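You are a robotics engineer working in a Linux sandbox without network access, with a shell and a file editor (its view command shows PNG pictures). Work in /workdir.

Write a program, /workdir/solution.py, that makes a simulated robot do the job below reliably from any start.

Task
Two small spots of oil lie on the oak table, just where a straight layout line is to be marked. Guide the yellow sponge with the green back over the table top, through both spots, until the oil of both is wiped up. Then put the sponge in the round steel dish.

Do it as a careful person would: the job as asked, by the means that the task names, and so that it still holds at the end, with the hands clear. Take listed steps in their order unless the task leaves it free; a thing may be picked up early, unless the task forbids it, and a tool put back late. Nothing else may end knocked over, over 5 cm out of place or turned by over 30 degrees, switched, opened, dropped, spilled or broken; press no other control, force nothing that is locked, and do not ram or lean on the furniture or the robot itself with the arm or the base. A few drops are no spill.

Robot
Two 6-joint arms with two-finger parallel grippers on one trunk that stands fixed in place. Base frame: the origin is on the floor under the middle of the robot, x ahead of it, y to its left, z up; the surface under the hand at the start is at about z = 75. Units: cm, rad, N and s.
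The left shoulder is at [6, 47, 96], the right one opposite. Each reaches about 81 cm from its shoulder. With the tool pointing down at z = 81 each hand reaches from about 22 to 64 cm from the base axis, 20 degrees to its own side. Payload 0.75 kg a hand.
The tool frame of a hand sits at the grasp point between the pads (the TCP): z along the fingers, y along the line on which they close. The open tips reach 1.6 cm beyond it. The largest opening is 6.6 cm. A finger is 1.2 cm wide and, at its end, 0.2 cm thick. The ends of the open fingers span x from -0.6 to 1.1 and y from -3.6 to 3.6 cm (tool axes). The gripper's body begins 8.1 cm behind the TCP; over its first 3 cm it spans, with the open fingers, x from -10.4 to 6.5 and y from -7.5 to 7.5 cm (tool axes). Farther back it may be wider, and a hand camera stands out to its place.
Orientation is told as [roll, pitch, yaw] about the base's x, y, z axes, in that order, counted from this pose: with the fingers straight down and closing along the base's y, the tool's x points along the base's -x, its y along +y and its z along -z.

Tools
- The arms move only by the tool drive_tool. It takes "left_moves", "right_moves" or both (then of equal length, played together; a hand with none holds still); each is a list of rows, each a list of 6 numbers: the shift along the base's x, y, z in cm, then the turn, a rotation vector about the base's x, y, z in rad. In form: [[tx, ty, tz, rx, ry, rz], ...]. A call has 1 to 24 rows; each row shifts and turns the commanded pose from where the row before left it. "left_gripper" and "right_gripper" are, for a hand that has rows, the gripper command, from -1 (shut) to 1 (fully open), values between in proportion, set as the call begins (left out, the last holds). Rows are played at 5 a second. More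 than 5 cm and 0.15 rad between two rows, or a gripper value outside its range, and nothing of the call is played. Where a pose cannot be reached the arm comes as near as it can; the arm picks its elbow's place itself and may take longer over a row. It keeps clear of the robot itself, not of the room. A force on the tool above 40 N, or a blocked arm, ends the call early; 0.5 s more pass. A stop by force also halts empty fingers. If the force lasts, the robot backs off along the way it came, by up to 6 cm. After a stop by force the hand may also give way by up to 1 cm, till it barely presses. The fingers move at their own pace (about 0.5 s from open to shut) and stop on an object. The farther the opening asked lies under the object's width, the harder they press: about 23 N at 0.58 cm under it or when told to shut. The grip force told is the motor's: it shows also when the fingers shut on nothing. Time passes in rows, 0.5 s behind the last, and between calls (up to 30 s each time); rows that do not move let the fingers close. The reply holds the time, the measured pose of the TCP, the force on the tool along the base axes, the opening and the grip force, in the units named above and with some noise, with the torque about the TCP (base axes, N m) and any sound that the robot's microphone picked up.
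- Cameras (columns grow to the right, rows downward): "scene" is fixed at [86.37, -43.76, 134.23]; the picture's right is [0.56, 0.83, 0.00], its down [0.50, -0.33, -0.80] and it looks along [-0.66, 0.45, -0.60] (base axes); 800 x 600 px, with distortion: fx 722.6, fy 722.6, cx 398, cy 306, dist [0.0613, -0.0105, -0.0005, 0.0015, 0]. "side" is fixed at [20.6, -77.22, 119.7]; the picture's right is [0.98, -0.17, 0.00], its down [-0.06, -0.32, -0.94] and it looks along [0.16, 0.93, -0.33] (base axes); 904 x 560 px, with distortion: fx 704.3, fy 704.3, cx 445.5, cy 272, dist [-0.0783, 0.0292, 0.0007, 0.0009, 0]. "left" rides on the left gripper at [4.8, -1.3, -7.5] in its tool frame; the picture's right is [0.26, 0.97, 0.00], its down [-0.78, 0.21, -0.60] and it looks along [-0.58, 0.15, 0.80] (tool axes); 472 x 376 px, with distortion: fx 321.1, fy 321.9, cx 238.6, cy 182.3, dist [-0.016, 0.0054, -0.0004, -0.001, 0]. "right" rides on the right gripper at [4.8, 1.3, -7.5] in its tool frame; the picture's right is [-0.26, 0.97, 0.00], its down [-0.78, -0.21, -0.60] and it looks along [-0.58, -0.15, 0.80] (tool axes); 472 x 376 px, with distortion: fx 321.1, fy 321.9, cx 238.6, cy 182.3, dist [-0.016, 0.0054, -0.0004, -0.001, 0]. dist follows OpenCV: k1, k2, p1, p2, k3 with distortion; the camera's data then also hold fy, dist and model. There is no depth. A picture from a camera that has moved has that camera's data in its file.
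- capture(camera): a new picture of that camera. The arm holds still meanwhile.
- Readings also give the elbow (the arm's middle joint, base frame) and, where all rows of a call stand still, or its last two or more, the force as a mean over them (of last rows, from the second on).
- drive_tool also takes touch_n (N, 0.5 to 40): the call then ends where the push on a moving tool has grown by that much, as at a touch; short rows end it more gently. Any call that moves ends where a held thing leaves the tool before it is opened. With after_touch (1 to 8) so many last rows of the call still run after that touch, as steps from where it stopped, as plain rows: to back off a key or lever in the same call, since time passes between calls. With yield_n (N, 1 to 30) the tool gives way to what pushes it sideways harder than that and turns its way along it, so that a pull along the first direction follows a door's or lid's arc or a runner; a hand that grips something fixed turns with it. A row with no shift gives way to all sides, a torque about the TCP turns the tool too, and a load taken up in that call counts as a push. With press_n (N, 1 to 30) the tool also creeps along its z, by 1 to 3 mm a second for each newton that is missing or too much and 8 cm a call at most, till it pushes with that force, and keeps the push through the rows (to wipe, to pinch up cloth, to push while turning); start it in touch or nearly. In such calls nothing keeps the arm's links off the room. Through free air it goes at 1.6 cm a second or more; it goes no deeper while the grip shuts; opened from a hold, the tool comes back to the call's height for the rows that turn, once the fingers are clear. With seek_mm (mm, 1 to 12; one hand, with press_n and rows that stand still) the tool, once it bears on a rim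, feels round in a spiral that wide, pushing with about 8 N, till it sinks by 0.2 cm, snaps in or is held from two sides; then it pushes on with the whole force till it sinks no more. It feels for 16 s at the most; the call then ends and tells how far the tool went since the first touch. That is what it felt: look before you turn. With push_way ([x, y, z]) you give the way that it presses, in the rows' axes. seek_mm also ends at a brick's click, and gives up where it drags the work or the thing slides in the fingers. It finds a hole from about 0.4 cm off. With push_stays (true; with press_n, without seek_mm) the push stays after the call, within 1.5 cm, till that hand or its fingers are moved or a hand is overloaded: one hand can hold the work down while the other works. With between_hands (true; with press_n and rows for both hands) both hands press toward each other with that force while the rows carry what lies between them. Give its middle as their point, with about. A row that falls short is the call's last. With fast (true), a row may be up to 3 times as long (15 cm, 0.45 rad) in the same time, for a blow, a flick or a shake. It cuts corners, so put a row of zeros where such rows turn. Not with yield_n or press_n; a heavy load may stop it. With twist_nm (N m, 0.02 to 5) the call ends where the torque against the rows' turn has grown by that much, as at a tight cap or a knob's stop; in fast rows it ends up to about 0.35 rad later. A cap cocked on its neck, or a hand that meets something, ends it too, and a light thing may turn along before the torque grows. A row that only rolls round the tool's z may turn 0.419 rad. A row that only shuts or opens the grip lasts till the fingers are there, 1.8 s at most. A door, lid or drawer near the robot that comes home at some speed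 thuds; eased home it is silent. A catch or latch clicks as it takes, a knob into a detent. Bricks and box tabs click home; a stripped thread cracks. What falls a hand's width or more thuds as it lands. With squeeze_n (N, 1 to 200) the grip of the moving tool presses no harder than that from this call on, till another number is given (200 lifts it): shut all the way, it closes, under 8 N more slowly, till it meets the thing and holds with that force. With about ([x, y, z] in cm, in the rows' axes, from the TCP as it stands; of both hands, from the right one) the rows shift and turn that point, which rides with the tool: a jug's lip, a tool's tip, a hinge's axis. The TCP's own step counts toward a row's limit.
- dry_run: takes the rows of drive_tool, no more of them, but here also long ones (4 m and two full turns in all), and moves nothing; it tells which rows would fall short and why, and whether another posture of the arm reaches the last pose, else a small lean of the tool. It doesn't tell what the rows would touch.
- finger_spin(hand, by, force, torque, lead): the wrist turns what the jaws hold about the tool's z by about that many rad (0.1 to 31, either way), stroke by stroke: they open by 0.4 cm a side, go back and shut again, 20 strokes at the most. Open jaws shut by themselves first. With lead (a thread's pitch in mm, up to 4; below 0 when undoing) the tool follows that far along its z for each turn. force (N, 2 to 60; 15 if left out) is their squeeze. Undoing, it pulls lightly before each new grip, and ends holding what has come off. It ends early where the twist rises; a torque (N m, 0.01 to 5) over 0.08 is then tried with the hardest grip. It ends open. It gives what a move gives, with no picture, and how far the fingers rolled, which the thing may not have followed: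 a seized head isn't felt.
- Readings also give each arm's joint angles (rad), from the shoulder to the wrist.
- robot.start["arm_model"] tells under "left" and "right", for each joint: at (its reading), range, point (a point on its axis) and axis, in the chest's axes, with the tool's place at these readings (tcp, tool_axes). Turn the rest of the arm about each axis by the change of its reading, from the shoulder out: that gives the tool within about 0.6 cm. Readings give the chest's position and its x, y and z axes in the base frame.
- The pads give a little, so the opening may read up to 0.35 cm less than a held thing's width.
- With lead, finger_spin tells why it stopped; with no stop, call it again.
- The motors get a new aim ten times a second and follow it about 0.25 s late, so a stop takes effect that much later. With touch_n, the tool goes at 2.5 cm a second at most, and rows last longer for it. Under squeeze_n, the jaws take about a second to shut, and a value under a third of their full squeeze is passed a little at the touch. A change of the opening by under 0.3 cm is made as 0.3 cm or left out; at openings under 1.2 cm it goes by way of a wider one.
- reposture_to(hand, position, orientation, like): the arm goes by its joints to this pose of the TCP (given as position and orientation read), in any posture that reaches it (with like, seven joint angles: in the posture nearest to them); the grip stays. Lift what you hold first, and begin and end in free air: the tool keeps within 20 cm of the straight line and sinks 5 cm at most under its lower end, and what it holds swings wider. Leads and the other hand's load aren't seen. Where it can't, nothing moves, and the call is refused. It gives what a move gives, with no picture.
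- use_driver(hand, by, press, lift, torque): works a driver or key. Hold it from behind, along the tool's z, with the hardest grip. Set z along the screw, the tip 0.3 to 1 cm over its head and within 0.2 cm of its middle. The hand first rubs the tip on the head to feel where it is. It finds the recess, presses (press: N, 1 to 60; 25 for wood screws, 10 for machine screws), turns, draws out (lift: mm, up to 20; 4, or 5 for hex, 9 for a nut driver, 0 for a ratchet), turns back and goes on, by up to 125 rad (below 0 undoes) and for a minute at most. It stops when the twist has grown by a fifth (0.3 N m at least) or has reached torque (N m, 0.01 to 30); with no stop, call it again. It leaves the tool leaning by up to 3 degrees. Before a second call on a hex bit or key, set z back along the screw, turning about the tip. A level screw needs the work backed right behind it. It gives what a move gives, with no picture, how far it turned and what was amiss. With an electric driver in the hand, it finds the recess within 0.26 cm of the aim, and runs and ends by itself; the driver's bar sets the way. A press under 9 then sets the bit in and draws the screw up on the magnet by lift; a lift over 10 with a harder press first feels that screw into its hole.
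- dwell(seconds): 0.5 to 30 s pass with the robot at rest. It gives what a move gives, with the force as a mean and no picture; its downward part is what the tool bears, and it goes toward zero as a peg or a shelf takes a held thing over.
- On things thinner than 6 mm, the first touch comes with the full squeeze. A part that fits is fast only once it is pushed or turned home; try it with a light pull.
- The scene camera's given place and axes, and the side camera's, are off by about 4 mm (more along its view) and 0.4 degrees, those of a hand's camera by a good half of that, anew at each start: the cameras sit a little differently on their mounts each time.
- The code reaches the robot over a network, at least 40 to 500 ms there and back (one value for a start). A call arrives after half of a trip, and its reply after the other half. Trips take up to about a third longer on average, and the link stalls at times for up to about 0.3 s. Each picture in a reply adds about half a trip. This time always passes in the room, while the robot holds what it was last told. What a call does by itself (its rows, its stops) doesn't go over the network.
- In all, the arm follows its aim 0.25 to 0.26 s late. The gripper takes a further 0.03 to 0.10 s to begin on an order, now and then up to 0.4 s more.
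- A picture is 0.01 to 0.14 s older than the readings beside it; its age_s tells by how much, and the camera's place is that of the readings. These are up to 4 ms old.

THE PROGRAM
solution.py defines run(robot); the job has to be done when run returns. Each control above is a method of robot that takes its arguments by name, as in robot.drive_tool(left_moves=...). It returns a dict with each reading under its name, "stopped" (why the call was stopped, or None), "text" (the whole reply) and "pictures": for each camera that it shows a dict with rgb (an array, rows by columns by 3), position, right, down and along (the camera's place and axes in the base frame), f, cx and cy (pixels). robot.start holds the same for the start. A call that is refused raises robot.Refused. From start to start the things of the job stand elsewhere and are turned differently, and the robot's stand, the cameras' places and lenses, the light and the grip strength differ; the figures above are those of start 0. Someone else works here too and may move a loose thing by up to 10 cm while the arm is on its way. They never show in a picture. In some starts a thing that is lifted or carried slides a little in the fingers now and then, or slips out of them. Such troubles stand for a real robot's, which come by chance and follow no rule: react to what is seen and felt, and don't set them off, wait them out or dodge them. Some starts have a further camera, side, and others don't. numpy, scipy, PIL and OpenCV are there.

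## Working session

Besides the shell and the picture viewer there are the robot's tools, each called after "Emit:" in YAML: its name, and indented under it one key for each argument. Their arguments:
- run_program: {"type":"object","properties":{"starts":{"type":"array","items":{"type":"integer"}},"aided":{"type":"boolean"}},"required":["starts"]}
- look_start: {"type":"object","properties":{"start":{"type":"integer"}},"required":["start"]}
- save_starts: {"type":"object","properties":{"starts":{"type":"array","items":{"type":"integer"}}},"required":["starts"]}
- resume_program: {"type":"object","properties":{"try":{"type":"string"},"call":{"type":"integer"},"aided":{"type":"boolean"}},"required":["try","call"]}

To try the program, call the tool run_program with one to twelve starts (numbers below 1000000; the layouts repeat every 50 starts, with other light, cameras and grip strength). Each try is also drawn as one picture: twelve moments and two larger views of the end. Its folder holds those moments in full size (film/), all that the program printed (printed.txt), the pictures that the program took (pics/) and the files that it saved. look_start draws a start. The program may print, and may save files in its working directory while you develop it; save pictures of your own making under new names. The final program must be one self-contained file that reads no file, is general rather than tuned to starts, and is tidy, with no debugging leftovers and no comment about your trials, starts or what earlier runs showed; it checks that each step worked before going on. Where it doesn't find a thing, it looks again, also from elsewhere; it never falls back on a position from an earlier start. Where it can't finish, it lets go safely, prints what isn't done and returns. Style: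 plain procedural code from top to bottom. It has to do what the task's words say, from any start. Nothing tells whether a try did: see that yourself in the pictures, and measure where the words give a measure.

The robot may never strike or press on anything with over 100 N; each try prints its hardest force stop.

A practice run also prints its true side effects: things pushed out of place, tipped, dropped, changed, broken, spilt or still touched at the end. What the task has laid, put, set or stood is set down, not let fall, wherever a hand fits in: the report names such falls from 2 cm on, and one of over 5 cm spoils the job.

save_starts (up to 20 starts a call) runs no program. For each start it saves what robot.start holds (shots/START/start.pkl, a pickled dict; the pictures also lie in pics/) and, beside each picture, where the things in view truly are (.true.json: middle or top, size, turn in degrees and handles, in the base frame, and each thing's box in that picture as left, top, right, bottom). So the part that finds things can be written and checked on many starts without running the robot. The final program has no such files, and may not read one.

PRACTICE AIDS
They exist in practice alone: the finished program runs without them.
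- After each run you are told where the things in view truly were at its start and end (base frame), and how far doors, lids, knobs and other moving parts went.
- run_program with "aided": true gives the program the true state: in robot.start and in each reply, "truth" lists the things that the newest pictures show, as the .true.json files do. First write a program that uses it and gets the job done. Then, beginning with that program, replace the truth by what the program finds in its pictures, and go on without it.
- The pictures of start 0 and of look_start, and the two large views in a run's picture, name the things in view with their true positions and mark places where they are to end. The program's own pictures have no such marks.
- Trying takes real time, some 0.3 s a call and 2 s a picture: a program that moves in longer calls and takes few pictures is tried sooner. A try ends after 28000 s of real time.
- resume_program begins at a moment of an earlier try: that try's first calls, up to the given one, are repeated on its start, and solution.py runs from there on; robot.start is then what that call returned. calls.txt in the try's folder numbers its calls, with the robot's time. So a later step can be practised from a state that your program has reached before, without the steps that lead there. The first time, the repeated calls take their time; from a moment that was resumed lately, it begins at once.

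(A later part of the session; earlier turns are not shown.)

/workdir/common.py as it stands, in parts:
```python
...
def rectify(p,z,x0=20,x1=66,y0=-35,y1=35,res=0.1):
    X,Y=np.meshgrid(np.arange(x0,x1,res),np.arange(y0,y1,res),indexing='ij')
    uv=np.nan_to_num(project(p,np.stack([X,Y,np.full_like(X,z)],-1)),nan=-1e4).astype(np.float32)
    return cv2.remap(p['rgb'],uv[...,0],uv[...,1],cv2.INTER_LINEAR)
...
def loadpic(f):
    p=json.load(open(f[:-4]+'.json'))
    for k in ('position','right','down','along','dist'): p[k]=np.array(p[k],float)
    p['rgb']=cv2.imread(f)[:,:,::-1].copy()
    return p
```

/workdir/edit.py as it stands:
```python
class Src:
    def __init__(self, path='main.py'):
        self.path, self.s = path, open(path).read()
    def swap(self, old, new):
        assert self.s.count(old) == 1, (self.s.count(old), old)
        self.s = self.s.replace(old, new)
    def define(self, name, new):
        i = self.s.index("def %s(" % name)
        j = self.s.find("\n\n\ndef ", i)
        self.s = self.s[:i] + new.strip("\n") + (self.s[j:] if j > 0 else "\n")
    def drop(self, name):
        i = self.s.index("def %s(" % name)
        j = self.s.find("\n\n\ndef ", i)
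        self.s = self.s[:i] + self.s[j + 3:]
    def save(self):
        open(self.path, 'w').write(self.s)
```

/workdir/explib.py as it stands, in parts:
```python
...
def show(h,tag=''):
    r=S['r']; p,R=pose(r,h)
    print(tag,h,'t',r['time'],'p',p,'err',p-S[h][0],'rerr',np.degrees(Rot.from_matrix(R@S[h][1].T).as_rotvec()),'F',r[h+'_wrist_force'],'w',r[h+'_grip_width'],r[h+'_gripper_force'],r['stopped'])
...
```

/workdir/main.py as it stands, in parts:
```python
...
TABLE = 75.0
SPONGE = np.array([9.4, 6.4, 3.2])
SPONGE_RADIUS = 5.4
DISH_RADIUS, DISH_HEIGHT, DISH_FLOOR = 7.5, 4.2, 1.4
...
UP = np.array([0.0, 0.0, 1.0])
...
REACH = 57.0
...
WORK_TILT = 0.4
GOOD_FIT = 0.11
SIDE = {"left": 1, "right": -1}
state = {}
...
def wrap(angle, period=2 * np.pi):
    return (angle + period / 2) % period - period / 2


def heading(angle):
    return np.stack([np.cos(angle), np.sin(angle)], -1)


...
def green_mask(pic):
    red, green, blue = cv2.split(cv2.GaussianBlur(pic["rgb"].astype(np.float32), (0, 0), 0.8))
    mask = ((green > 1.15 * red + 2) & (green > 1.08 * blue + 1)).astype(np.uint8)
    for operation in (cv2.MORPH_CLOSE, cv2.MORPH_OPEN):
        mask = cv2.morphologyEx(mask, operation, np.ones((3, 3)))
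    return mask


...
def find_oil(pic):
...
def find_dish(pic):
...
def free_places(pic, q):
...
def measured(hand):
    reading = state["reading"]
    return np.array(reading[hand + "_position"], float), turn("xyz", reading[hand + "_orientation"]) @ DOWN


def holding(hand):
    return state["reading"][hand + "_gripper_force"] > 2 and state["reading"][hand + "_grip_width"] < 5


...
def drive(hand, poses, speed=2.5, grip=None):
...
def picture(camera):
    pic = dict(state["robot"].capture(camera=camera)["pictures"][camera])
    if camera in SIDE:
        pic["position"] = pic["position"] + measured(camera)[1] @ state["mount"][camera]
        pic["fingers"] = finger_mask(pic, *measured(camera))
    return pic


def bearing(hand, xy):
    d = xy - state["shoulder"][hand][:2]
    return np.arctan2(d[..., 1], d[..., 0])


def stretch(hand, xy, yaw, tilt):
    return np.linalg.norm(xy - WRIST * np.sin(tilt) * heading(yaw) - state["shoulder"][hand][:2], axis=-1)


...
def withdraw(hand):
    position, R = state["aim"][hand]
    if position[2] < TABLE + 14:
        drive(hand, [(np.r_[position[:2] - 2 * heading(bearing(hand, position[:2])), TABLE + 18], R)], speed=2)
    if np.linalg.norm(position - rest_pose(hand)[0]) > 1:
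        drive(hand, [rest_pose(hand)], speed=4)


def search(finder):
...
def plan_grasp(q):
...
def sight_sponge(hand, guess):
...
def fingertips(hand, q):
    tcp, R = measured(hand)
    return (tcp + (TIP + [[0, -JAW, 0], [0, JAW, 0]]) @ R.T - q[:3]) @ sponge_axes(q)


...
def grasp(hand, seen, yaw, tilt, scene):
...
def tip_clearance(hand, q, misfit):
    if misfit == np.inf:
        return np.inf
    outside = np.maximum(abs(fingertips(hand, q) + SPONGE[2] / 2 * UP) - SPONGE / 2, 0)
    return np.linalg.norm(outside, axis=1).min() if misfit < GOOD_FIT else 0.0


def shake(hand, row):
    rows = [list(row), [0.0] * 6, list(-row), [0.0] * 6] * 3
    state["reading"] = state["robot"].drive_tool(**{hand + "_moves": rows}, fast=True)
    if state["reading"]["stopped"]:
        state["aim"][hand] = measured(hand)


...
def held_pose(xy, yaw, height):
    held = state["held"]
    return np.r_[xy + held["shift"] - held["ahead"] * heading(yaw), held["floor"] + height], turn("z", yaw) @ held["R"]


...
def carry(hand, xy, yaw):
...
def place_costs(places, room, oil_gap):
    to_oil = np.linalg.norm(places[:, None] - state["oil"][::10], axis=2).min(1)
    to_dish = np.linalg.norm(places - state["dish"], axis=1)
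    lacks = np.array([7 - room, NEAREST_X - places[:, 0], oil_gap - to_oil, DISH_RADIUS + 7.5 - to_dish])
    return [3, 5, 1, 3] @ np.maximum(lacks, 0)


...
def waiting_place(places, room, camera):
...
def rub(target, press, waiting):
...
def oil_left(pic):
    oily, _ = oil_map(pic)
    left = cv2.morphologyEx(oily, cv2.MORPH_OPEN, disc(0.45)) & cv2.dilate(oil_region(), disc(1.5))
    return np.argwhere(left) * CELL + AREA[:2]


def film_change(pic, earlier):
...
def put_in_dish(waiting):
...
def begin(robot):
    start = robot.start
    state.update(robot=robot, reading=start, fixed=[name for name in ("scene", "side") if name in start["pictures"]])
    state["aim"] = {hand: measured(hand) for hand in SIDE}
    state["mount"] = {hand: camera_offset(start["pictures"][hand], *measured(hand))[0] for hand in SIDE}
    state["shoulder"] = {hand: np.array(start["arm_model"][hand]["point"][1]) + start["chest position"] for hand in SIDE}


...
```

Emit:
run_program:
  starts: [0,2,11]
  aided: true

```text
start 0: the program ran to its end; ended at 449 s after 293 calls; force stops 0; side effects: none; picture: runs/016_start0/film.png
truly, at the start (base frame, cm): sponge middle [37.9, 10.3, 76.6]; parts dish top [52.0, -10.0, 76.4], turned -90.0 degrees; hex key middle [49.5, 24.0, 75.2], turned -86.0 degrees; steel parts dish middle [52.0, -10.0, 77.1], turned -90.0 degrees; green practice cube middle [49.3, 34.7, 76.8], turned -88.0 degrees; blue practice cube middle [49.3, 38.5, 76.8], turned -90.0 degrees; cube tray middle [51.2, 38.5, 75.8], turned -90.0 degrees; black practice cube middle [53.1, 38.5, 76.8], turned -89.0 degrees; red practice cube middle [49.3, 42.3, 76.8], turned -92.0 degrees; yellow practice cube middle [53.1, 42.3, 76.8], turned -91.0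 degrees
truly, at the end (base frame, cm): sponge middle [52.0, -9.7, 78.0]; parts dish top [51.7, -10.4, 76.4], turned -94.0 degrees; red practice cube middle [49.3, 42.3, 76.8], turned -92.0 degrees; blue practice cube middle [49.3, 38.5, 76.8], turned -90.0 degrees; green practice cube middle [49.3, 34.7, 76.8], turned -88.0 degrees; yellow practice cube middle [53.1, 42.3, 76.8], turned -91.0 degrees; cube tray middle [51.2, 38.5, 75.8], turned -90.0 degrees; black practice cube middle [53.1, 38.5, 76.8], turned -89.0 degrees; thumb screw middle [52.5, 49.8, 76.4], turned -90.0 degrees; thumb screw middle [52.5, 53.4, 76.4], turned -90.0 degrees; thumb screw middle [52.5, 57.0, 76.4], turned -90.0 degrees; hex key middle [49.5, 24.0, 75.2], turned -86.0 degrees; turntable disc middle [44.5, -76.0, 82.2], turned to 0.0 degrees (shut 0.0, open 360.0); yellow box stop release knob middle [68.5, 39.7, 87.4], turned to -0.0 degrees (shut 0.0, open 40.0); yellow stop box middle [68.5, 40.4, 82.3], turned -90.0 degrees
truly, parts that move: yellow box stop release knob turns from 0 (shut) to 40 (open) degrees: -0 at the start, -0 to -0 on the way, -0 at the end; yellow box stop button slides from 0 (shut) to 5 (open) mm: -0 at the start, -0 to -0 on the way, -0 at the end; turntable disc turns from 0 (shut) to 360 (open) degrees: 0 at the start, 0 to 0 on the way, 0 at the end
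0 left grasp True 5 [-0.2 0.0 -2.1 m0.01] | s0 [-7.39 23.79] 78.6 [-0.4 -0.1 -1.8 m0.01] 1.5/-1.2 2.8/-0.0 4.2/-0.1 5.6/0.0 6.1/0.1 [-1.4 -0.1 -3.0 m0.03] 1.3/0.4 2.8/0.2 4.2/0.1 5.1/-0.1 [-5.2 -0.0 2.5 m0.03] s1 [-0.67 27.89] 78.2 dish [0. 0.]
1 left grasp True 6 [0.0 0.0 -1.7 m0.01] | s0 [-7.41 23.93] 78.7 [-0.1 -0.1 -1.2 m0.01] 1.5/-0.7 3.0/-0.7 4.4/-0.0 5.9/0.2 6.3/0.0 [-1.9 0.0 -1.5 m0.02] 1.3/0.2 2.7/0.2 4.1/-0.1 4.6/0.1 [-8.1 0.0 3.0 m0.04] s1 [-3.49 26.43] 78.2 dish [0. 0.]
2 right grasp True 5 [0.5 -0.1 -1.9 m0.04] Fz 6 dz 1.5 | s0 [0.56 0.7 ] 79.8 [0.5 -0.0 -1.9 m0.04] [-0.4 0.0 1.0 m0.02] SHAKE [-0.0 -0.2 1.6 m0.01] s1 [0.34 0.75] 79.6 dish [0. 0.]
3 right grasp True 5 [0.4 -0.0 -1.9 m0.04] Fz 7 dz 1.8 | s0 [0.69 0.22] 79.7 [0.3 0.0 -2.2 m0.04] 1.8/-1.4 3.2/-0.2 4.7/0.1 [-5.5 0.0 1.8 m0.03] s1 [0.69 0.22] 79.6 dish [-0.1 -0.1]
4 right grasp True 5 [0.3 0.1 -1.7 m0.04] Fz 9 dz 1.5 | s0 [ 1.   -0.03] 79.6 [0.0 -0.0 -2.6 m0.05] [-0.8 -0.0 0.4 m0.03] SHAKE [-0.5 -0.1 0.9 m0.02] SHAKE [-0.5 0.3 1.0 m0.02] SHAKE [-0.4 0.1 1.0 m0.03] SHAKE [-0.5 -0.1 1.0 m0.03] s1 [ 1.   -0.03] 79.6 dish [0. 0.]
5 right grasp True 5 [0.3 -0.1 -1.8 m0.04] Fz 9 dz 1.6 | s0 [0.89 0.31] 79.6 [0.3 0.0 -2.7 m0.05] 1.8/-0.9 3.5/-0.6 4.5/0.1 [-5.2 0.0 1.2 m0.04] s1 [0.61 0.28] 79.6 dish [-0.1 -0.1]
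6 right grasp True 5 [0.3 0.1 -1.8 m0.04] Fz 7 dz 1.7 | s0 [ 0.86 -0.04] 79.7 [0.1 -0.0 -2.2 m0.04] [-0.6 0.0 0.7 m0.03] SHAKE [-0.3 -0.1 1.2 m0.02] s1 [ 0.86 -0.04] 79.6 dish [0. 0.]
7 right grasp True 5 [0.2 -0.1 -1.9 m0.03] Fz 9 dz 1.6 | s0 [0.91 0.17] 79.6 [0.1 0.1 -2.6 m0.04] 1.8/-1.0 3.5/-0.6 4.5/0.2 [-5.3 0.1 1.4 m0.04] s1 [0.75 0.3 ] 79.6 dish [-0.1 -0.2]
8 right grasp True 5 [0.2 -0.1 -1.8 m0.04] Fz 6 dz 1.8 | s0 [0.75 0.3 ] 79.7 [0.1 0.0 -2.1 m0.03] [-0.6 0.0 1.1 m0.02] s1 [0.67 0.36] 79.6 dish [0. 0.]

start 2: the program ran to its end; ended at 424 s after 283 calls; force stops 0; side effects: none; picture: runs/016_start2/film.png
truly, at the start (base frame, cm): sponge middle [40.7, 22.3, 76.6]; parts dish top [56.2, -3.6, 76.4], turned -1.0 degrees; steel parts dish middle [56.2, -3.6, 77.1], turned -1.0 degrees; hex key middle [54.5, 29.0, 75.2], turned -86.0 degrees; green practice cube middle [54.3, 39.7, 76.8], turned -88.0 degrees
truly, at the end (base frame, cm): sponge middle [57.8, -3.6, 79.1]; parts dish top [56.1, -3.8, 76.4], turned -3.0 degrees; turntable power switch middle [35.2, -60.0, 82.3], turned to 0.0 degrees (shut 0.0, open 60.0); blue practice cube middle [54.3, 43.5, 76.8], turned -90.0 degrees; red practice cube middle [54.3, 47.3, 76.8], turned -92.0 degrees; green practice cube middle [54.3, 39.7, 76.8], turned -88.0 degrees; cube tray middle [56.2, 43.5, 75.8], turned -90.0 degrees; black practice cube middle [58.1, 43.5, 76.8], turned -89.0 degrees; yellow practice cube middle [58.1, 47.3, 76.8], turned -91.0 degrees; hex key middle [54.5, 29.0, 75.2], turned -86.0 degrees; turntable disc middle [49.5, -71.0, 82.2], turned to 0.0 degrees (shut 0.0, open 360.0); thumb screw middle [57.5, 54.8, 76.4], turned -90.0 degrees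; thumb screw middle [57.5, 58.4, 76.4], turned -90.0 degrees; thumb screw middle [57.5, 62.0, 76.4], turned -90.0 degrees
truly, parts that move: yellow box stop release knob turns from 0 (shut) to 40 (open) degrees: -0 at the start, -0 to -0 on the way, -0 at the end; yellow box stop button slides from 0 (shut) to 5 (open) mm: -0 at the start, -0 to -0 on the way, -0 at the end; turntable power switch turns from 0 (shut) to 60 (open) degrees: 0 at the start, 0 to 0 on the way, 0 at the end; turntable disc turns from 0 (shut) to 360 (open) degrees: 0 at the start, 0 to 0 on the way, 0 at the end
0 left grasp True 5 [-0.2 -0.0 -2.0 m0.02] | s0 [-11.28  22.54] 78.6 [-0.3 -0.1 -1.5 m0.01] 1.5/-0.9 3.1/-0.6 4.5/-0.1 5.9/0.1 [-2.3 -0.0 -2.2 m0.05] 1.3/0.4 2.7/0.1 4.1/0.0 [-6.8 -0.3 2.3 m0.04] s1 [-6.71 25.19] 78.2 dish [0. 0.]
1 left grasp True 5 [-0.1 0.0 -2.0 m0.01] | s0 [-11.28  22.54] 78.7 [-0.1 -0.1 -1.6 m0.01] 1.6/-0.9 3.1/-0.6 4.4/0.0 5.8/0.1 6.4/0.0 [-6.1 0.0 -1.5 m0.07] [-7.6 0.2 2.8 m0.04] s1 [-10.9   23.27] 78.2 dish [0. 0.]
2 right grasp True 6 [0.1 -0.0 -2.0 m0.06] Fz 4 dz 1.5 | s0 [0.83 0.34] 79.8 [0.3 0.0 -1.7 m0.05] [0.8 0.1 3.8 m0.01] s1 [0.83 0.34] 79.6 dish [0. 0.]
3 right grasp True 5 [0.6 0.0 -1.7 m0.05] Fz 4 dz 1.5 | s0 [ 0.72 -0.09] 79.7 [0.6 0.0 -1.6 m0.05] 1.9/-1.4 3.4/-0.5 4.8/0.2 [-5.4 -0.1 2.8 m0.04] s1 [ 0.79 -0.16] 79.6 dish [-0.1 -0.1]
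4 right grasp True 7 [0.3 0.1 -2.4 m0.07] Fz 5 dz 1.5 | s0 [ 0.65 -0.17] 79.9 [0.2 0.1 -2.3 m0.05] [0.0 0.1 1.9 m0.02] s1 [ 0.72 -0.09] 79.6 dish [0. 0.]
5 right grasp True 5 [0.4 0.1 -1.5 m0.04] Fz 4 dz 1.5 | s0 [ 0.57 -0.1 ] 80.0 [0.4 0.0 -1.2 m0.04] 1.9/-1.5 3.3/-0.3 4.6/0.3 [-5.3 0.1 3.1 m0.04] s1 [ 0.64 -0.03] 79.6 dish [ 0.  -0.1]
6 right grasp True 5 [0.3 -0.0 -1.7 m0.04] Fz 5 dz 1.6 | s0 [ 0.64 -0.03] 80.0 [0.3 0.1 -1.4 m0.04] [0.2 0.2 3.0 m0.02] s1 [ 0.72 -0.09] 79.6 dish [0. 0.]
7 right grasp False 6 [0.5 0.1 5.3 m0.02] [0.4 -0.8 2.1 m0.02] [0.2 -0.8 -1.0 m0.04] [0.5 -0.4 -1.1 m0.03] [-0.2 0.2 -4.5 m0.06] [0.9 1.4 3.9 m0.02] | s0 [0.48 0.25] 79.6 s1 [0.48 0.25] 79.6 dish [0. 0.]
8 right grasp True 5 [0.3 0.1 -1.9 m0.04] Fz 6 dz 1.6 | s0 [ 0.57 -0.1 ] 79.9 [0.2 0.1 -1.6 m0.06] [-0.0 -0.1 -0.2 m0.03] SHAKE [0.2 0.4 0.6 m0.02] SHAKE [0.5 0.2 1.2 m0.02] s1 [ 1.42 -0.96] 81.8 dish [0. 0.]

start 11: the program ran to its end; ended at 343 s after 270 calls; force stops 0; side effects: none; picture: runs/016_start11/film.png
truly, at the start (base frame, cm): sponge middle [34.5, 8.6, 76.6]; parts dish top [46.3, -15.0, 76.4], turned -4.0 degrees; hex key middle [44.5, 24.0, 75.2], turned -86.0 degrees; steel parts dish middle [46.3, -15.0, 77.1], turned -4.0 degrees; green practice cube middle [44.3, 34.7, 76.8], turned -88.0 degrees; blue practice cube middle [44.3, 38.5, 76.8], turned -90.0 degrees; black practice cube middle [48.1, 38.5, 76.8], turned -89.0 degrees; cube tray middle [46.2, 38.5, 75.8], turned -90.0 degrees; red practice cube middle [44.3, 42.3, 76.8], turned -92.0 degrees
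truly, at the end (base frame, cm): sponge middle [47.0, -14.5, 78.0]; parts dish top [46.3, -15.0, 76.4], turned -4.0 degrees; red practice cube middle [44.3, 42.3, 76.8], turned -92.0 degrees; blue practice cube middle [44.3, 38.5, 76.8], turned -90.0 degrees; green practice cube middle [44.3, 34.7, 76.8], turned -88.0 degrees; yellow practice cube middle [48.1, 42.3, 76.8], turned -91.0 degrees; black practice cube middle [48.1, 38.5, 76.8], turned -89.0 degrees; cube tray middle [46.2, 38.5, 75.8], turned -90.0 degrees; thumb screw middle [47.5, 49.8, 76.4], turned -90.0 degrees; thumb screw middle [47.5, 53.4, 76.4], turned -90.0 degrees; thumb screw middle [47.5, 57.0, 76.4], turned -90.0 degrees; hex key middle [44.5, 24.0, 75.2], turned -86.0 degrees; yellow box stop release knob middle [63.5, 39.7, 87.4], turned to -0.0 degrees (shut 0.0, open 40.0); turntable disc middle [39.5, -76.0, 82.2], turned to 0.0 degrees (shut 0.0, open 360.0); yellow stop box middle [63.5, 40.4, 82.3], turned -90.0 degrees; steel parts dish middle [46.3, -15.0, 77.1], turned -4.0 degrees
truly, parts that move: yellow box stop release knob turns from 0 (shut) to 40 (open) degrees: -0 at the start, -0 to -0 on the way, -0 at the end; yellow box stop button slides from 0 (shut) to 5 (open) mm: -0 at the start, -0 to -0 on the way, -0 at the end; turntable disc turns from 0 (shut) to 360 (open) degrees: 0 at the start, 0 to 0 on the way, 0 at the end
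0 left grasp True 5 [0.2 0.0 -1.8 m0.01] | s0 [ 1.97 23.86] 78.4 [0.2 0.0 -1.6 m0.01] 1.5/-1.0 2.9/-0.4 4.4/0.1 5.7/0.0 6.7/0.1 [-6.0 0.3 -1.6 m0.05] [-7.4 0.7 2.8 m0.04] s1 [ 2.33 24.6 ] 78.2 dish [0. 0.]
1 right grasp True 5 [0.2 -0.1 -2.2 m0.05] Fz 8 dz 1.5 | s0 [0.84 0.08] 79.7 [0.3 0.1 -2.0 m0.05] 2.0/-1.3 3.3/0.1 4.9/0.1 [-5.8 0.2 2.2 m0.04] s1 [0.84 0.08] 79.6 dish [0. 0.]
2 right grasp True 6 [0.6 0.0 -1.9 m0.04] Fz 8 dz 1.6 | s0 [ 0.86 -0.06] 79.8 [0.6 0.1 -1.7 m0.05] [-0.3 0.0 1.7 m0.02] s1 [0.78 0.01] 79.6 dish [0. 0.]
3 right grasp True 6 [0.4 0.1 -1.9 m0.04] Fz 8 dz 1.6 | s0 [ 0.86 -0.06] 79.7 [0.4 0.1 -1.8 m0.04] 2.1/-1.2 3.5/0.1 4.8/0.1 [-5.6 0.1 2.4 m0.03] s1 [0.84 0.08] 79.6 dish [0. 0.]
4 right grasp True 5 [0.5 -0.1 -2.1 m0.04] Fz 8 dz 1.6 | s0 [ 0.72 -0.07] 79.8 [0.5 0.1 -1.9 m0.06] [-0.3 0.0 1.4 m0.01] s1 [ 0.64 -0.01] 79.6 dish [0. 0.]
5 right grasp True 5 [0.2 -0.1 -2.1 m0.05] Fz 6 dz 1.6 | s0 [0.78 0.01] 79.8 [0.2 0.1 -2.0 m0.05] 2.1/-1.3 3.4/0.2 4.7/0.0 [-5.7 0.2 2.4 m0.04] s1 [0.78 0.01] 79.6 dish [0. 0.]
6 right grasp True 5 [0.7 -0.1 -1.7 m0.04] Fz 7 dz 1.6 | s0 [ 0.86 -0.06] 79.8 [0.7 0.0 -1.5 m0.04] [-0.1 0.0 1.8 m0.01] s1 [ 0.72 -0.07] 79.6 dish [0. 0.]
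7 right grasp True 5 [0.4 -0.1 -2.0 m0.05] Fz 7 dz 1.6 | s0 [ 0.86 -0.06] 79.8 [0.4 0.1 -1.8 m0.05] 2.1/-1.1 3.5/0.1 4.8/0.1 [-5.5 0.1 2.4 m0.03] s1 [0.78 0.01] 79.6 dish [0. 0.]
8 right grasp True 6 [0.7 0.0 -1.9 m0.05] Fz 7 dz 1.6 | s0 [ 0.94 -0.12] 79.8 [0.8 0.1 -1.7 m0.04] [-0.0 0.0 1.6 m0.01] s1 [ 0.86 -0.06] 79.6 dish [0. 0.]
```

```bash
cd /workdir && python3 - <<'EOF'
from edit import Src
m = Src()
m.define("slide", '''
def slide(hand, way, distance, height):
    start, R = measured(hand)[0], state["aim"][hand][1]
    sag = 1.5 * max(0.0, -way[:2] @ heading(bearing(hand, start[:2])))
    for _ in range(8):
        position = measured(hand)[0]
        rest = distance - (position - start) @ way
        step = min(rest, 1.4) * way + np.clip(height - position[2] + sag, -0.6, 1.6) * UP
        sag = 0.0
        if rest < 0.3 or not drive(hand, [(state["aim"][hand][0] + step, R)], speed=0.7):
            return
''')
m.define("let_go", '''
def let_go(hand):
    drive(hand, [], grip=1)
    tcp, R = measured(hand)
    if tcp[2] > TABLE + 7.5:
        return False
    in_dish = np.linalg.norm(tcp[:2] - state["dish"]) < DISH_RADIUS
    beyond, depth, tries = (-0.3, 1.6, 1) if in_dish else (1.8, 2.3, 2)
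    q = np.r_[tcp + 0.3 * UP, np.arctan2(-R[0, 1], R[1, 1]), 0, 0]
    back = np.r_[-heading(q[3]), 0]
    for _ in range(tries):
        q, misfit = sight_sponge(hand, q)
        along, _, height = fingertips(hand, q).mean(0)
        distance = along + SPONGE[0] / 2 + beyond
        if distance < 0.9 or tip_clearance(hand, q, misfit) > 1.0:
            break
        slide(hand, back, min(distance, 7.5), measured(hand)[0][2] + np.clip(-depth - height, -0.8, 0.6))
    position, R = state["aim"][hand]
    drive(hand, [(np.r_[position[:2], max(position[2] + depth + 2.2, tcp[2] + 5.0)] + 1.5 * back, R)], speed=0.9)
    for row in (np.r_[0, 0, 0, 0.4 * UP], np.r_[3 * np.cross(back, UP), 0, 0, 0], np.r_[0, 0, 0, 0.3 * back]) * 2:
        q, misfit = sight_sponge(hand, q)
        if tip_clearance(hand, q, misfit) > 1.0:
            return misfit < GOOD_FIT and np.linalg.norm(q[4:]) < 0.16
        shake(hand, row)
    return False
''')
m.define("set_down", '''
def set_down(hand, xy, yaw, floor=0.0):
    goal, R = held_pose(xy, yaw, floor)
    for height in (1.1, -0.6):
        error = measured(hand)[0] - state["aim"][hand][0]
        if not (drive(hand, [(goal + np.r_[-0.6 * error[:2], height], R)], speed=0.7) and holding(hand)):
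            return False
    gap = measured(hand)[0][2] - goal[2]
    if gap > 0.1:
        drive(hand, [(state["aim"][hand][0] - min(gap + 0.1, 0.7) * UP, R)], speed=0.4)
    return holding(hand)
''')
m.define("hand_over", '''
def hand_over(places, room):
    yaws, facing = bearing("left", places), bearing("right", places)
    far = np.maximum(stretch("left", places, yaws, state["held"]["tilt"]),
                     stretch("right", places, facing + wrap(yaws - facing, np.pi), WORK_TILT))
    best = np.argmin(place_costs(places, room, 9.5) + 2 * np.maximum(far - REACH + 1.5, 0) + 0.2 * far)
    return carry("left", places[best], yaws[best]) and set_down("left", places[best], yaws[best])
''')
m.swap('''def gap_to_path(''', '''def grip_overlap(hand):
    now, before = green_mask(picture(hand)), state["held"]["outline"]
    return np.sum(now & before) / max(np.sum(now | before), 1)


def gap_to_path(''')
m.swap("[span.min() - SPONGE_RADIUS, span.max() + SPONGE_RADIUS]", "[span.min() - SPONGE_RADIUS - 1, span.max() + SPONGE_RADIUS + 1]")
m.define("wipe", '''
def wipe(waiting):
    target, press, earlier = state["oil"], 0.5, None
    dish = find_dish(picture("scene"))
    while state["rubs"] < MOST_RUBS:
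        state["rubs"] += 1
        state["dish"] = state["dish"] if dish is None else dish
        press = min(press, state["held"]["spare"])
        if not (rub(target, press, waiting) and carry("right", waiting, bearing("right", waiting))):
            return False
        pic = picture("scene")
        left = oil_left(pic)
        if len(left):
            target, press = left, press + 0.3
        elif earlier is not None and film_change(pic, earlier) < 0.02:
            return True
        dish, earlier = find_dish(pic), pic
    return False
''')
m.swap("GOOD_FIT = 0.11\n", "GOOD_FIT = 0.11\nMOST_RUBS = 8\n")
m.swap("state.update(robot=robot, reading=start, ", "state.update(robot=robot, reading=start, rubs=0, ")
m.define("run", '''
def run(robot):
    begin(robot)
    for hand in SIDE:
        withdraw(hand)
    state["oil"] = find_oil(robot.start["pictures"]["scene"])
    if state["oil"] is None:
        state["oil"] = search(find_oil)
    if state["oil"] is None:
        print("Not done: the oil spots were not found.")
        return
    wiped = placed = False
    for attempts_left in range(12, -1, -1):
        state["dish"] = search(find_dish)
        q = None if state["dish"] is None else search(find_sponge)
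        if q is None:
            break
        if placed and np.linalg.norm(q[:2] - state["dish"]) < 2.0:
            print("Done." if wiped else "Not done: the sponge is in the dish, but the oil is not all wiped up.")
            return
        if not attempts_left:
            break
        pic = picture("scene")
        places, room = free_places(pic, q)
        hand, yaw, tilt = plan_grasp(q)
        placed = False
        if grasp(hand, q, yaw, tilt, pic):
            if hand == "left":
                hand_over(places, room)
            else:
                waiting = waiting_place(places, room, pic["position"])
                wiped = wiped or wipe(waiting)
                placed = holding(hand) and (wiped or state["rubs"] == MOST_RUBS) and put_in_dish(waiting)
                if holding(hand) and not placed and carry(hand, waiting, bearing(hand, waiting)):
                    set_down(hand, waiting, bearing(hand, waiting))
        placed = let_go(hand) and placed
        withdraw(hand)
    print("Not done: the sponge is not in the dish" + ("." if wiped else " and the oil is not all wiped up."))
''')
m.save()
EOF
cat > dev.py <<'EOF'


np.set_printoptions(precision=1, suppress=True, linewidth=200)
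_file = open("log.txt", "w")
_notes = []


def _say(*a):
    print(*a, file=_file, flush=True)


def _note(*a):
    _say(*a)
    _notes.append(" ".join(str(x) for x in a))


def _log(name, show):
    inner = globals()[name]

    def outer(*a, **k):
        r = inner(*a, **k)
        show(r, *a, **k)
        return r
    globals()[name] = outer


def _play(r, h, poses, speed, grip):
    rd = state["reading"]; p, R = measured(h); a, Ra = state["aim"][h]
    _say("  ", h[0], "t", rd["time"], "p", p, "err", p - a, "F", rd[h + "_wrist_force"], "w", rd[h + "_grip_width"], rd[h + "_gripper_force"])
    if r:
        _note("STOP(%.0fs %s w%.1f)" % (rd["time"], r[:40], rd[h + "_grip_width"]))


def _carry(r, h, xy, yaw):
    _say("carry", h, xy, round(yaw, 2), r, "height %.1f" % (measured(h)[0][2] - state["held"]["floor"]))
    _note("o%.2f" % grip_overlap(h))


def _let_go(r, h):
    _note("LETGO", r, "|")


_log("play", _play)
_log("carry", _carry)
_log("let_go", _let_go)
_log("shake", lambda r, *a: _note("SHAKE"))
_log("slide", lambda r, h, w, d, z: _note("slide%.1f" % d))
_log("sight_sponge", lambda r, h, g: _say("   sight", r[0][:3], np.degrees(r[0][3:]).round(1), "misfit %.2f" % r[1], "tips", *fingertips(h, r[0])))
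_log("find_sponge", lambda r, p: _note("sponge", r if r is None else r[:3]))
_log("sponge_moved", lambda r, *a: r and _note("MOVED"))
_log("find_dish", lambda r, p: _say("find_dish", r))
_log("find_oil", lambda r, p: _say("find_oil", None if r is None else (r.min(0), r.max(0))))
_log("fit_rim", lambda r, *a: _say("   rim", r[0], r[1]))
_log("plan_grasp", lambda r, q: _note(r[0], "y%.1f t%.2f s%.0f" % (r[1], r[2], stretch(r[0], q[:2], r[1], r[2]))))
_log("grasp", lambda r, *a: (_say("GRASP", r, {k: np.round(v, 2).tolist() for k, v in state.get("held", {}).items() if k not in ("R", "outline")} if r else ""), _note("grasp", state["held"]["shift"] if r else "FAILED")))
_log("oil_left", lambda r, p: _note("oil%d" % len(r)))
_log("film_change", lambda r, *a: _note("film%.3f" % r))
_log("waiting_place", lambda r, *a: _say("waiting", r))
for _n in ("hand_over", "wipe", "put_in_dish", "dish_in_place", "set_down"):
    _log(_n, lambda r, *a, _n=_n: _say(_n.upper(), r) if r else _note(_n.upper(), r))
_run = run


def run(robot):
    try:
        _run(robot)
    finally:
        print(*_notes, flush=True)
EOF
cat main.py dev.py > solution.py; python3 -c "import solution"; rm -f log.txt
```

```text
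(no output)
```

Emit:
run_program:
  starts: [0,1,3,5,6,7]

```text
start 0: the program ran to its end; ended at 187 s after 108 calls; force stops 0; side effects: none; picture: runs/017_start0/film.png
truly, at the start (base frame, cm): sponge middle [37.9, 10.3, 76.6]; parts dish top [52.0, -10.0, 76.4], turned -90.0 degrees; hex key middle [49.5, 24.0, 75.2], turned -86.0 degrees; steel parts dish middle [52.0, -10.0, 77.1], turned -90.0 degrees; green practice cube middle [49.3, 34.7, 76.8], turned -88.0 degrees; blue practice cube middle [49.3, 38.5, 76.8], turned -90.0 degrees; cube tray middle [51.2, 38.5, 75.8], turned -90.0 degrees; black practice cube middle [53.1, 38.5, 76.8], turned -89.0 degrees; red practice cube middle [49.3, 42.3, 76.8], turned -92.0 degrees; yellow practice cube middle [53.1, 42.3, 76.8], turned -91.0 degrees
truly, at the end (base frame, cm): sponge middle [52.3, -9.3, 78.0]; parts dish top [52.0, -10.0, 76.4], turned -90.0 degrees; red practice cube middle [49.3, 42.3, 76.8], turned -92.0 degrees; blue practice cube middle [49.3, 38.5, 76.8], turned -90.0 degrees; green practice cube middle [49.3, 34.7, 76.8], turned -88.0 degrees; yellow practice cube middle [53.1, 42.3, 76.8], turned -91.0 degrees; cube tray middle [51.2, 38.5, 75.8], turned -90.0 degrees; black practice cube middle [53.1, 38.5, 76.8], turned -89.0 degrees; thumb screw middle [52.5, 49.8, 76.4], turned -90.0 degrees; thumb screw middle [52.5, 53.4, 76.4], turned -90.0 degrees; thumb screw middle [52.5, 57.0, 76.4], turned -90.0 degrees; hex key middle [49.5, 24.0, 75.2], turned -86.0 degrees; turntable disc middle [44.5, -76.0, 82.2], turned to 0.0 degrees (shut 0.0, open 360.0); yellow box stop release knob middle [68.5, 39.7, 87.4], turned to -0.0 degrees (shut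 0.0, open 40.0); yellow stop box middle [68.5, 40.4, 82.3], turned -90.0 degrees
truly, parts that move: yellow box stop release knob turns from 0 (shut) to 40 (open) degrees: -0 at the start, -0 to -0 on the way, -0 at the end; yellow box stop button slides from 0 (shut) to 5 (open) mm: -0 at the start, -0 to -0 on the way, -0 at the end; turntable disc turns from 0 (shut) to 360 (open) degrees: 0 at the start, 0 to 0 on the way, 0 at the end
Done.
sponge [38.4 10.2 78.2] left y-1.1 t0.00 s49 grasp [-0.5 -0.4] o0.95 slide6.3 LETGO True | sponge [32.   4.9 78.2] right y2.1 t0.40 s54 grasp [-1.   0.5] o0.93 o0.92 oil0 o0.93 o0.92 oil0 film0.023 o0.93 o0.93 oil0 film0.008 o0.95 slide4.8 LETGO True | sponge [52.7 -9.3 79.6]

start 1: the program ran to its end; ended at 153 s after 97 calls; force stops 0; side effects: none; picture: runs/017_start1/film.png
truly, at the start (base frame, cm): sponge middle [38.5, 13.2, 76.6]; parts dish top [50.7, -11.2, 76.4], turned 98.0 degrees; hex key middle [49.5, 24.0, 75.2], turned -86.0 degrees; green practice cube middle [49.3, 34.7, 76.8], turned -88.0 degrees; blue practice cube middle [49.3, 38.5, 76.8], turned -90.0 degrees; black practice cube middle [53.1, 38.5, 76.8], turned -89.0 degrees; cube tray middle [51.2, 38.5, 75.8], turned -90.0 degrees; red practice cube middle [49.3, 42.3, 76.8], turned -92.0 degrees; steel parts dish middle [50.7, -11.2, 77.1], turned 98.0 degrees; yellow practice cube middle [53.1, 42.3, 76.8], turned -91.0 degrees; yellow box stop release knob middle [68.5, 39.7, 87.4], turned to -0.0 degrees (shut 0.0, open 40.0); yellow box stop button middle [68.5, 39.7, 86.2], slid to -0.0 (shut 0.0, open 0.5); yellow stop box middle [68.5, 40.4, 82.3], turned -90.0 degrees; thumb screw middle [52.5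, 49.8, 76.4], turned -90.0 degrees
truly, at the end (base frame, cm): sponge middle [50.8, -10.5, 78.0]; parts dish top [50.7, -11.2, 76.4], turned 98.0 degrees; red practice cube middle [49.3, 42.3, 76.8], turned -92.0 degrees; blue practice cube middle [49.3, 38.5, 76.8], turned -90.0 degrees; green practice cube middle [49.3, 34.7, 76.8], turned -88.0 degrees; yellow practice cube middle [53.1, 42.3, 76.8], turned -91.0 degrees; cube tray middle [51.2, 38.5, 75.8], turned -90.0 degrees; black practice cube middle [53.1, 38.5, 76.8], turned -89.0 degrees; thumb screw middle [52.5, 49.8, 76.4], turned -90.0 degrees; thumb screw middle [52.5, 53.4, 76.4], turned -90.0 degrees; thumb screw middle [52.5, 57.0, 76.4], turned -90.0 degrees; hex key middle [49.5, 24.0, 75.2], turned -86.0 degrees; turntable disc middle [44.5, -76.0, 82.2], turned to 0.0 degrees (shut 0.0, open 360.0); yellow box stop release knob middle [68.5, 39.7, 87.4], turned to -0.0 degrees (shut 0.0, open 40.0); yellow box stop button middle [68.5, 39.7, 86.2], slid to -0.0 (shut 0.0, open 0.5); yellow stop box middle [68.5, 40.4, 82.3], turned -90.0 degrees
truly, parts that move: yellow box stop release knob turns from 0 (shut) to 40 (open) degrees: -0 at the start, -0 to -0 on the way, -0 at the end; yellow box stop button slides from 0 (shut) to 5 (open) mm: -0 at the start, -0 to -0 on the way, -0 at the end; turntable disc turns from 0 (shut) to 360 (open) degrees: 0 at the start, 0 to 0 on the way, 0 at the end
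Done.
sponge [38.7 13.2 78.2] left y-1.3 t0.00 s47 grasp [-0.2  0.1] o0.96 slide6.1 LETGO True | sponge [31.8  5.  78.2] right y2.2 t0.40 s55 grasp [-0.1 -0.3] o0.92 o0.91 oil0 o0.91 o0.91 oil0 film0.013 o0.91 slide4.8 LETGO True | sponge [ 51.  -10.4  79.6]

start 3: the program ran to its end; ended at 176 s after 100 calls; force stops 0; side effects: none; picture: runs/017_start3/film.png
truly, at the start (base frame, cm): sponge middle [46.0, 11.7, 76.6]; parts dish top [52.0, -10.0, 76.4], turned -90.0 degrees; hex key middle [49.5, 24.0, 75.2], turned -86.0 degrees; steel parts dish middle [52.0, -10.0, 77.1], turned -90.0 degrees; green practice cube middle [49.3, 34.7, 76.8], turned -88.0 degrees; blue practice cube middle [49.3, 38.5, 76.8], turned -90.0 degrees; cube tray middle [51.2, 38.5, 75.8], turned -90.0 degrees; black practice cube middle [53.1, 38.5, 76.8], turned -89.0 degrees; red practice cube middle [49.3, 42.3, 76.8], turned -92.0 degrees; yellow practice cube middle [53.1, 42.3, 76.8], turned -91.0 degrees
truly, at the end (base frame, cm): sponge middle [52.3, -10.1, 78.0]; parts dish top [51.9, -10.1, 76.4], turned -91.0 degrees; red practice cube middle [49.3, 42.3, 76.8], turned -92.0 degrees; blue practice cube middle [49.3, 38.5, 76.8], turned -90.0 degrees; green practice cube middle [49.3, 34.7, 76.8], turned -88.0 degrees; yellow practice cube middle [53.1, 42.3, 76.8], turned -91.0 degrees; cube tray middle [51.2, 38.5, 75.8], turned -90.0 degrees; black practice cube middle [53.1, 38.5, 76.8], turned -89.0 degrees; thumb screw middle [52.5, 49.8, 76.4], turned -90.0 degrees; thumb screw middle [52.5, 53.4, 76.4], turned -90.0 degrees; thumb screw middle [52.5, 57.0, 76.4], turned -90.0 degrees; hex key middle [49.5, 24.0, 75.2],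 turned -86.0 degrees; yellow box stop release knob middle [68.5, 39.7, 87.4], turned to -0.0 degrees (shut 0.0, open 40.0); turntable disc middle [44.5, -76.0, 82.2], turned to 0.0 degrees (shut 0.0, open 360.0); yellow box stop button middle [68.5, 39.7, 86.2], slid to -0.0 (shut 0.0, open 0.5); yellow stop box middle [68.5, 40.4, 82.3], turned -90.0 degrees
truly, parts that move: yellow box stop release knob turns from 0 (shut) to 40 (open) degrees: -0 at the start, -0 to -0 on the way, -0 at the end; yellow box stop button slides from 0 (shut) to 5 (open) mm: -0 at the start, -0 to -0 on the way, -0 at the end; turntable disc turns from 0 (shut) to 360 (open) degrees: 0 at the start, 0 to 0 on the way, 0 at the end
Done.
sponge [45.4 11.3 78.2] left y-1.1 t0.00 s53 STOP(27s stopped in row 3 (left hand): the held t w3.7) grasp [0.6 0.2] o0.96 slide6.1 LETGO True | sponge [31.6  5.  78.2] right y2.1 t0.40 s54 STOP(80s stopped in row 1 (right hand): the held  w3.5) grasp [0.6 0.6] o0.91 o0.90 oil0 o0.91 o0.90 oil0 film0.013 o0.91 slide4.9 LETGO True | sponge [ 51.8 -10.6  79.6]

start 5: the program ran to its end; ended at 186 s after 110 calls; force stops 0; side effects: none; picture: runs/017_start5/film.png
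truly, at the start (base frame, cm): sponge middle [43.9, 21.3, 76.6]; parts dish top [57.0, -5.0, 76.4], turned -90.0 degrees; steel parts dish middle [57.0, -5.0, 77.1], turned -90.0 degrees; hex key middle [54.5, 29.0, 75.2], turned -86.0 degrees; green practice cube middle [54.3, 39.7, 76.8], turned -88.0 degrees
truly, at the end (base frame, cm): sponge middle [57.1, -4.6, 78.0]; parts dish top [56.9, -5.1, 76.4], turned -91.0 degrees; turntable power switch middle [35.2, -60.0, 82.3], turned to 0.0 degrees (shut 0.0, open 60.0); turntable mode switch middle [35.2, -65.5, 82.3], turned to 0.0 degrees (shut 0.0, open 60.0); blue practice cube middle [54.3, 43.5, 76.8], turned -90.0 degrees; red practice cube middle [54.3, 47.3, 76.8], turned -92.0 degrees; green practice cube middle [54.3, 39.7, 76.8], turned -88.0 degrees; cube tray middle [56.2, 43.5, 75.8], turned -90.0 degrees; black practice cube middle [58.1, 43.5, 76.8], turned -89.0 degrees; yellow practice cube middle [58.1, 47.3, 76.8], turned -91.0 degrees; hex key middle [54.5, 29.0, 75.2], turned -86.0 degrees; thumb screw middle [57.5, 54.8, 76.4], turned -90.0 degrees; turntable disc middle [49.5, -71.0, 82.2], turned to 0.0 degrees (shut 0.0, open 360.0); thumb screw middle [57.5, 58.4, 76.4], turned -90.0 degrees; thumb screw middle [57.5, 62.0, 76.4], turned -90.0 degrees
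truly, parts that move: yellow box stop release knob turns from 0 (shut) to 40 (open) degrees: -0 at the start, -0 to -0 on the way, -0 at the end; yellow box stop button slides from 0 (shut) to 5 (open) mm: -0 at the start, -0 to -0 on the way, -0 at the end; turntable power switch turns from 0 (shut) to 60 (open) degrees: 0 at the start, 0 to 0 on the way, 0 at the end; turntable mode switch turns from 0 (shut) to 60 (open) degrees: 0 at the start, 0 to 0 on the way, 0 at the end; turntable disc turns from 0 (shut) to 360 (open) degrees: 0 at the start, 0 to 0 on the way, 0 at the end
Done.
sponge [43.4 20.5 78.2] left y-1.2 t0.00 s46 STOP(24s stopped in row 1 (left hand): the held t w3.5) grasp [0.5 0.5] o0.92 slide6.7 LETGO True | sponge [32.1  6.2 78.2] right y2.2 t0.40 s56 STOP(76s stopped in row 2 (right hand): the held  w3.6) grasp [0.7 0.2] o0.89 o0.87 oil0 o0.86 o0.87 oil0 film0.025 o0.87 o0.87 oil0 film0.010 o0.88 slide4.9 LETGO True | sponge [56.6 -5.2 79.6]

start 6: the program ran to its end; ended at 181 s after 109 calls; force stops 0; side effects: none; picture: runs/017_start6/film.png
truly, at the start (base frame, cm): sponge middle [47.0, 3.1, 76.6]; parts dish top [56.8, -13.4, 76.4], turned 89.0 degrees; hex key middle [54.5, 19.0, 75.2], turned -86.0 degrees; steel parts dish middle [56.8, -13.4, 77.1], turned 89.0 degrees; green practice cube middle [54.3, 29.7, 76.8], turned -88.0 degrees; blue practice cube middle [54.3, 33.5, 76.8], turned -90.0 degrees; cube tray middle [56.2, 33.5, 75.8], turned -90.0 degrees; black practice cube middle [58.1, 33.5, 76.8], turned -89.0 degrees; red practice cube middle [54.3, 37.3, 76.8], turned -92.0 degrees; yellow practice cube middle [58.1, 37.3, 76.8], turned -91.0 degrees
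truly, at the end (base frame, cm): sponge middle [56.6, -13.4, 78.0]; parts dish top [56.7, -13.6, 76.4], turned 87.0 degrees; red practice cube middle [54.3, 37.3, 76.8], turned -92.0 degrees; blue practice cube middle [54.3, 33.5, 76.8], turned -90.0 degrees; green practice cube middle [54.3, 29.7, 76.8], turned -88.0 degrees; thumb screw middle [57.5, 44.8, 76.4], turned -90.0 degrees; yellow practice cube middle [58.1, 37.3, 76.8], turned -91.0 degrees; thumb screw middle [57.5, 48.4, 76.4], turned -90.0 degrees; cube tray middle [56.2, 33.5, 75.8], turned -90.0 degrees; thumb screw middle [57.5, 52.0, 76.4], turned -90.0 degrees; black practice cube middle [58.1, 33.5, 76.8], turned -89.0 degrees; hex key middle [54.5, 19.0, 75.2], turned -86.0 degrees
truly, parts that move: yellow box stop release knob turns from 0 (shut) to 40 (open) degrees: -0 at the start, -0 to -0 on the way, -0 at the end; yellow box stop button slides from 0 (shut) to 5 (open) mm: -0 at the start, -0 to -0 on the way, -0 at the end
Done.
sponge [47.6  3.3 78.2] left y-1.0 t0.35 s54 STOP(25s stopped in row 4 (left hand): the held t w3.8) grasp [-0.4 -0.3] o0.94 slide6.7 LETGO True | sponge [34.2 -2.  78.2] right y2.1 t0.40 s50 grasp [-0.7 -1. ] o0.93 o0.91 oil0 o0.91 o0.91 oil0 film0.023 o0.91 o0.91 oil0 film0.004 o0.92 slide4.7 LETGO True | sponge [ 57.  -13.1  79.6]

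start 7: the program ran to its end; ended at 188 s after 107 calls; force stops 0; side effects: none; picture: runs/017_start7/film.png
truly, at the start (base frame, cm): sponge middle [45.0, 3.8, 76.6]; parts dish top [51.5, -23.3, 76.4], turned 92.0 degrees; steel parts dish middle [51.5, -23.3, 77.1], turned 92.0 degrees; hex key middle [49.5, 19.0, 75.2], turned -86.0 degrees; green practice cube middle [49.3, 29.7, 76.8], turned -88.0 degrees
truly, at the end (base frame, cm): sponge middle [51.6, -22.4, 78.0]; parts dish top [51.5, -23.3, 76.4], turned 92.0 degrees; turntable power switch middle [30.2, -70.0, 82.3], turned to 0.0 degrees (shut 0.0, open 60.0); red practice cube middle [49.3, 37.3, 76.8], turned -92.0 degrees; blue practice cube middle [49.3, 33.5, 76.8], turned -90.0 degrees; thumb screw middle [52.5, 44.8, 76.4], turned -90.0 degrees; thumb screw middle [52.5, 48.4, 76.4], turned -90.0 degrees; yellow practice cube middle [53.1, 37.3, 76.8], turned -91.0 degrees; green practice cube middle [49.3, 29.7, 76.8], turned -88.0 degrees; thumb screw middle [52.5, 52.0, 76.4], turned -90.0 degrees; cube tray middle [51.2, 33.5, 75.8], turned -90.0 degrees; black practice cube middle [53.1, 33.5, 76.8], turned -89.0 degrees; turntable mode switch middle [30.2, -75.5, 82.3], turned to 0.0 degrees (shut 0.0, open 60.0); steel parts dish middle [51.5, -23.3, 77.1], turned 92.0 degrees; hex key middle [49.5, 19.0, 75.2], turned -86.0 degrees; yellow box stop release knob middle [68.5, 34.7, 87.4], turned to -0.0 degrees (shut 0.0, open 40.0)
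truly, parts that move: yellow box stop release knob turns from 0 (shut) to 40 (open) degrees: -0 at the start, -0 to -0 on the way, -0 at the end; turntable power switch turns from 0 (shut) to 60 (open) degrees: 0 at the start, 0 to 0 on the way, 0 at the end; turntable mode switch turns from 0 (shut) to 60 (open) degrees: 0 at the start, 0 to 0 on the way, 0 at the end; turntable disc turns from 0 (shut) to 360 (open) degrees: 0 at the start, 0 to 0 on the way, 0 at the end; yellow box stop button slides from 0 (shut) to 5 (open) mm: -0 at the start, -0 to -0 on the way, -0 at the end; mouse wheel turns from 0 (shut) to 360 (open) degrees: -0 at the start, -0 to -0 on the way, -0 at the end
Done.
sponge [46.8  4.2 78.2] left y-1.1 t0.35 s53 grasp [-1.9 -0.8] o0.91 slide6.7 LETGO True | sponge [32.  -1.3 78.2] right y2.0 t0.40 s49 grasp [-1.8 -0.4] o0.91 o0.91 oil0 o0.91 o0.91 oil0 film0.025 o0.91 o0.91 oil0 film0.010 o0.92 slide4.8 LETGO True | sponge [ 53.5 -21.8  79.6]
```

```bash
cd /workdir && cat > endview.py <<'EOF'
"""first and last scene picture of each run, seen from above, contrast raised"""
import sys, glob, numpy as np, cv2
from common import loadpic, rectify
import main as M
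tiles = []
for run in sorted(glob.glob(f"runs/{sys.argv[1]}_start*"), key=lambda r: int(r.split("start")[1])):
    files = sorted(glob.glob(run + "/pics/*_scene.png"))
    first, last = loadpic(files[0]), loadpic(files[-1])
    oil = M.find_oil(first)
    c = oil.mean(0) if oil is not None else np.array([36, -10])
    a, b = [rectify(p, 75, c[0] - 8, c[0] + 26, c[1] - 16, c[1] + 16, 0.13)[:260, :245, ::-1].copy() for p in (first, last)]
    cv2.putText(a, run.split("_")[1], (3, 14), 0, 0.5, (0, 0, 255), 1)
    tiles.append(np.vstack([a, b]))
while len(tiles) % 6: tiles.append(0 * tiles[0])
cv2.imwrite("view/m.png", np.vstack([np.hstack(tiles[i:i + 6]) for i in range(0, len(tiles), 6)]))
EOF
python3 endview.py 017
```

```text
(no output)
```

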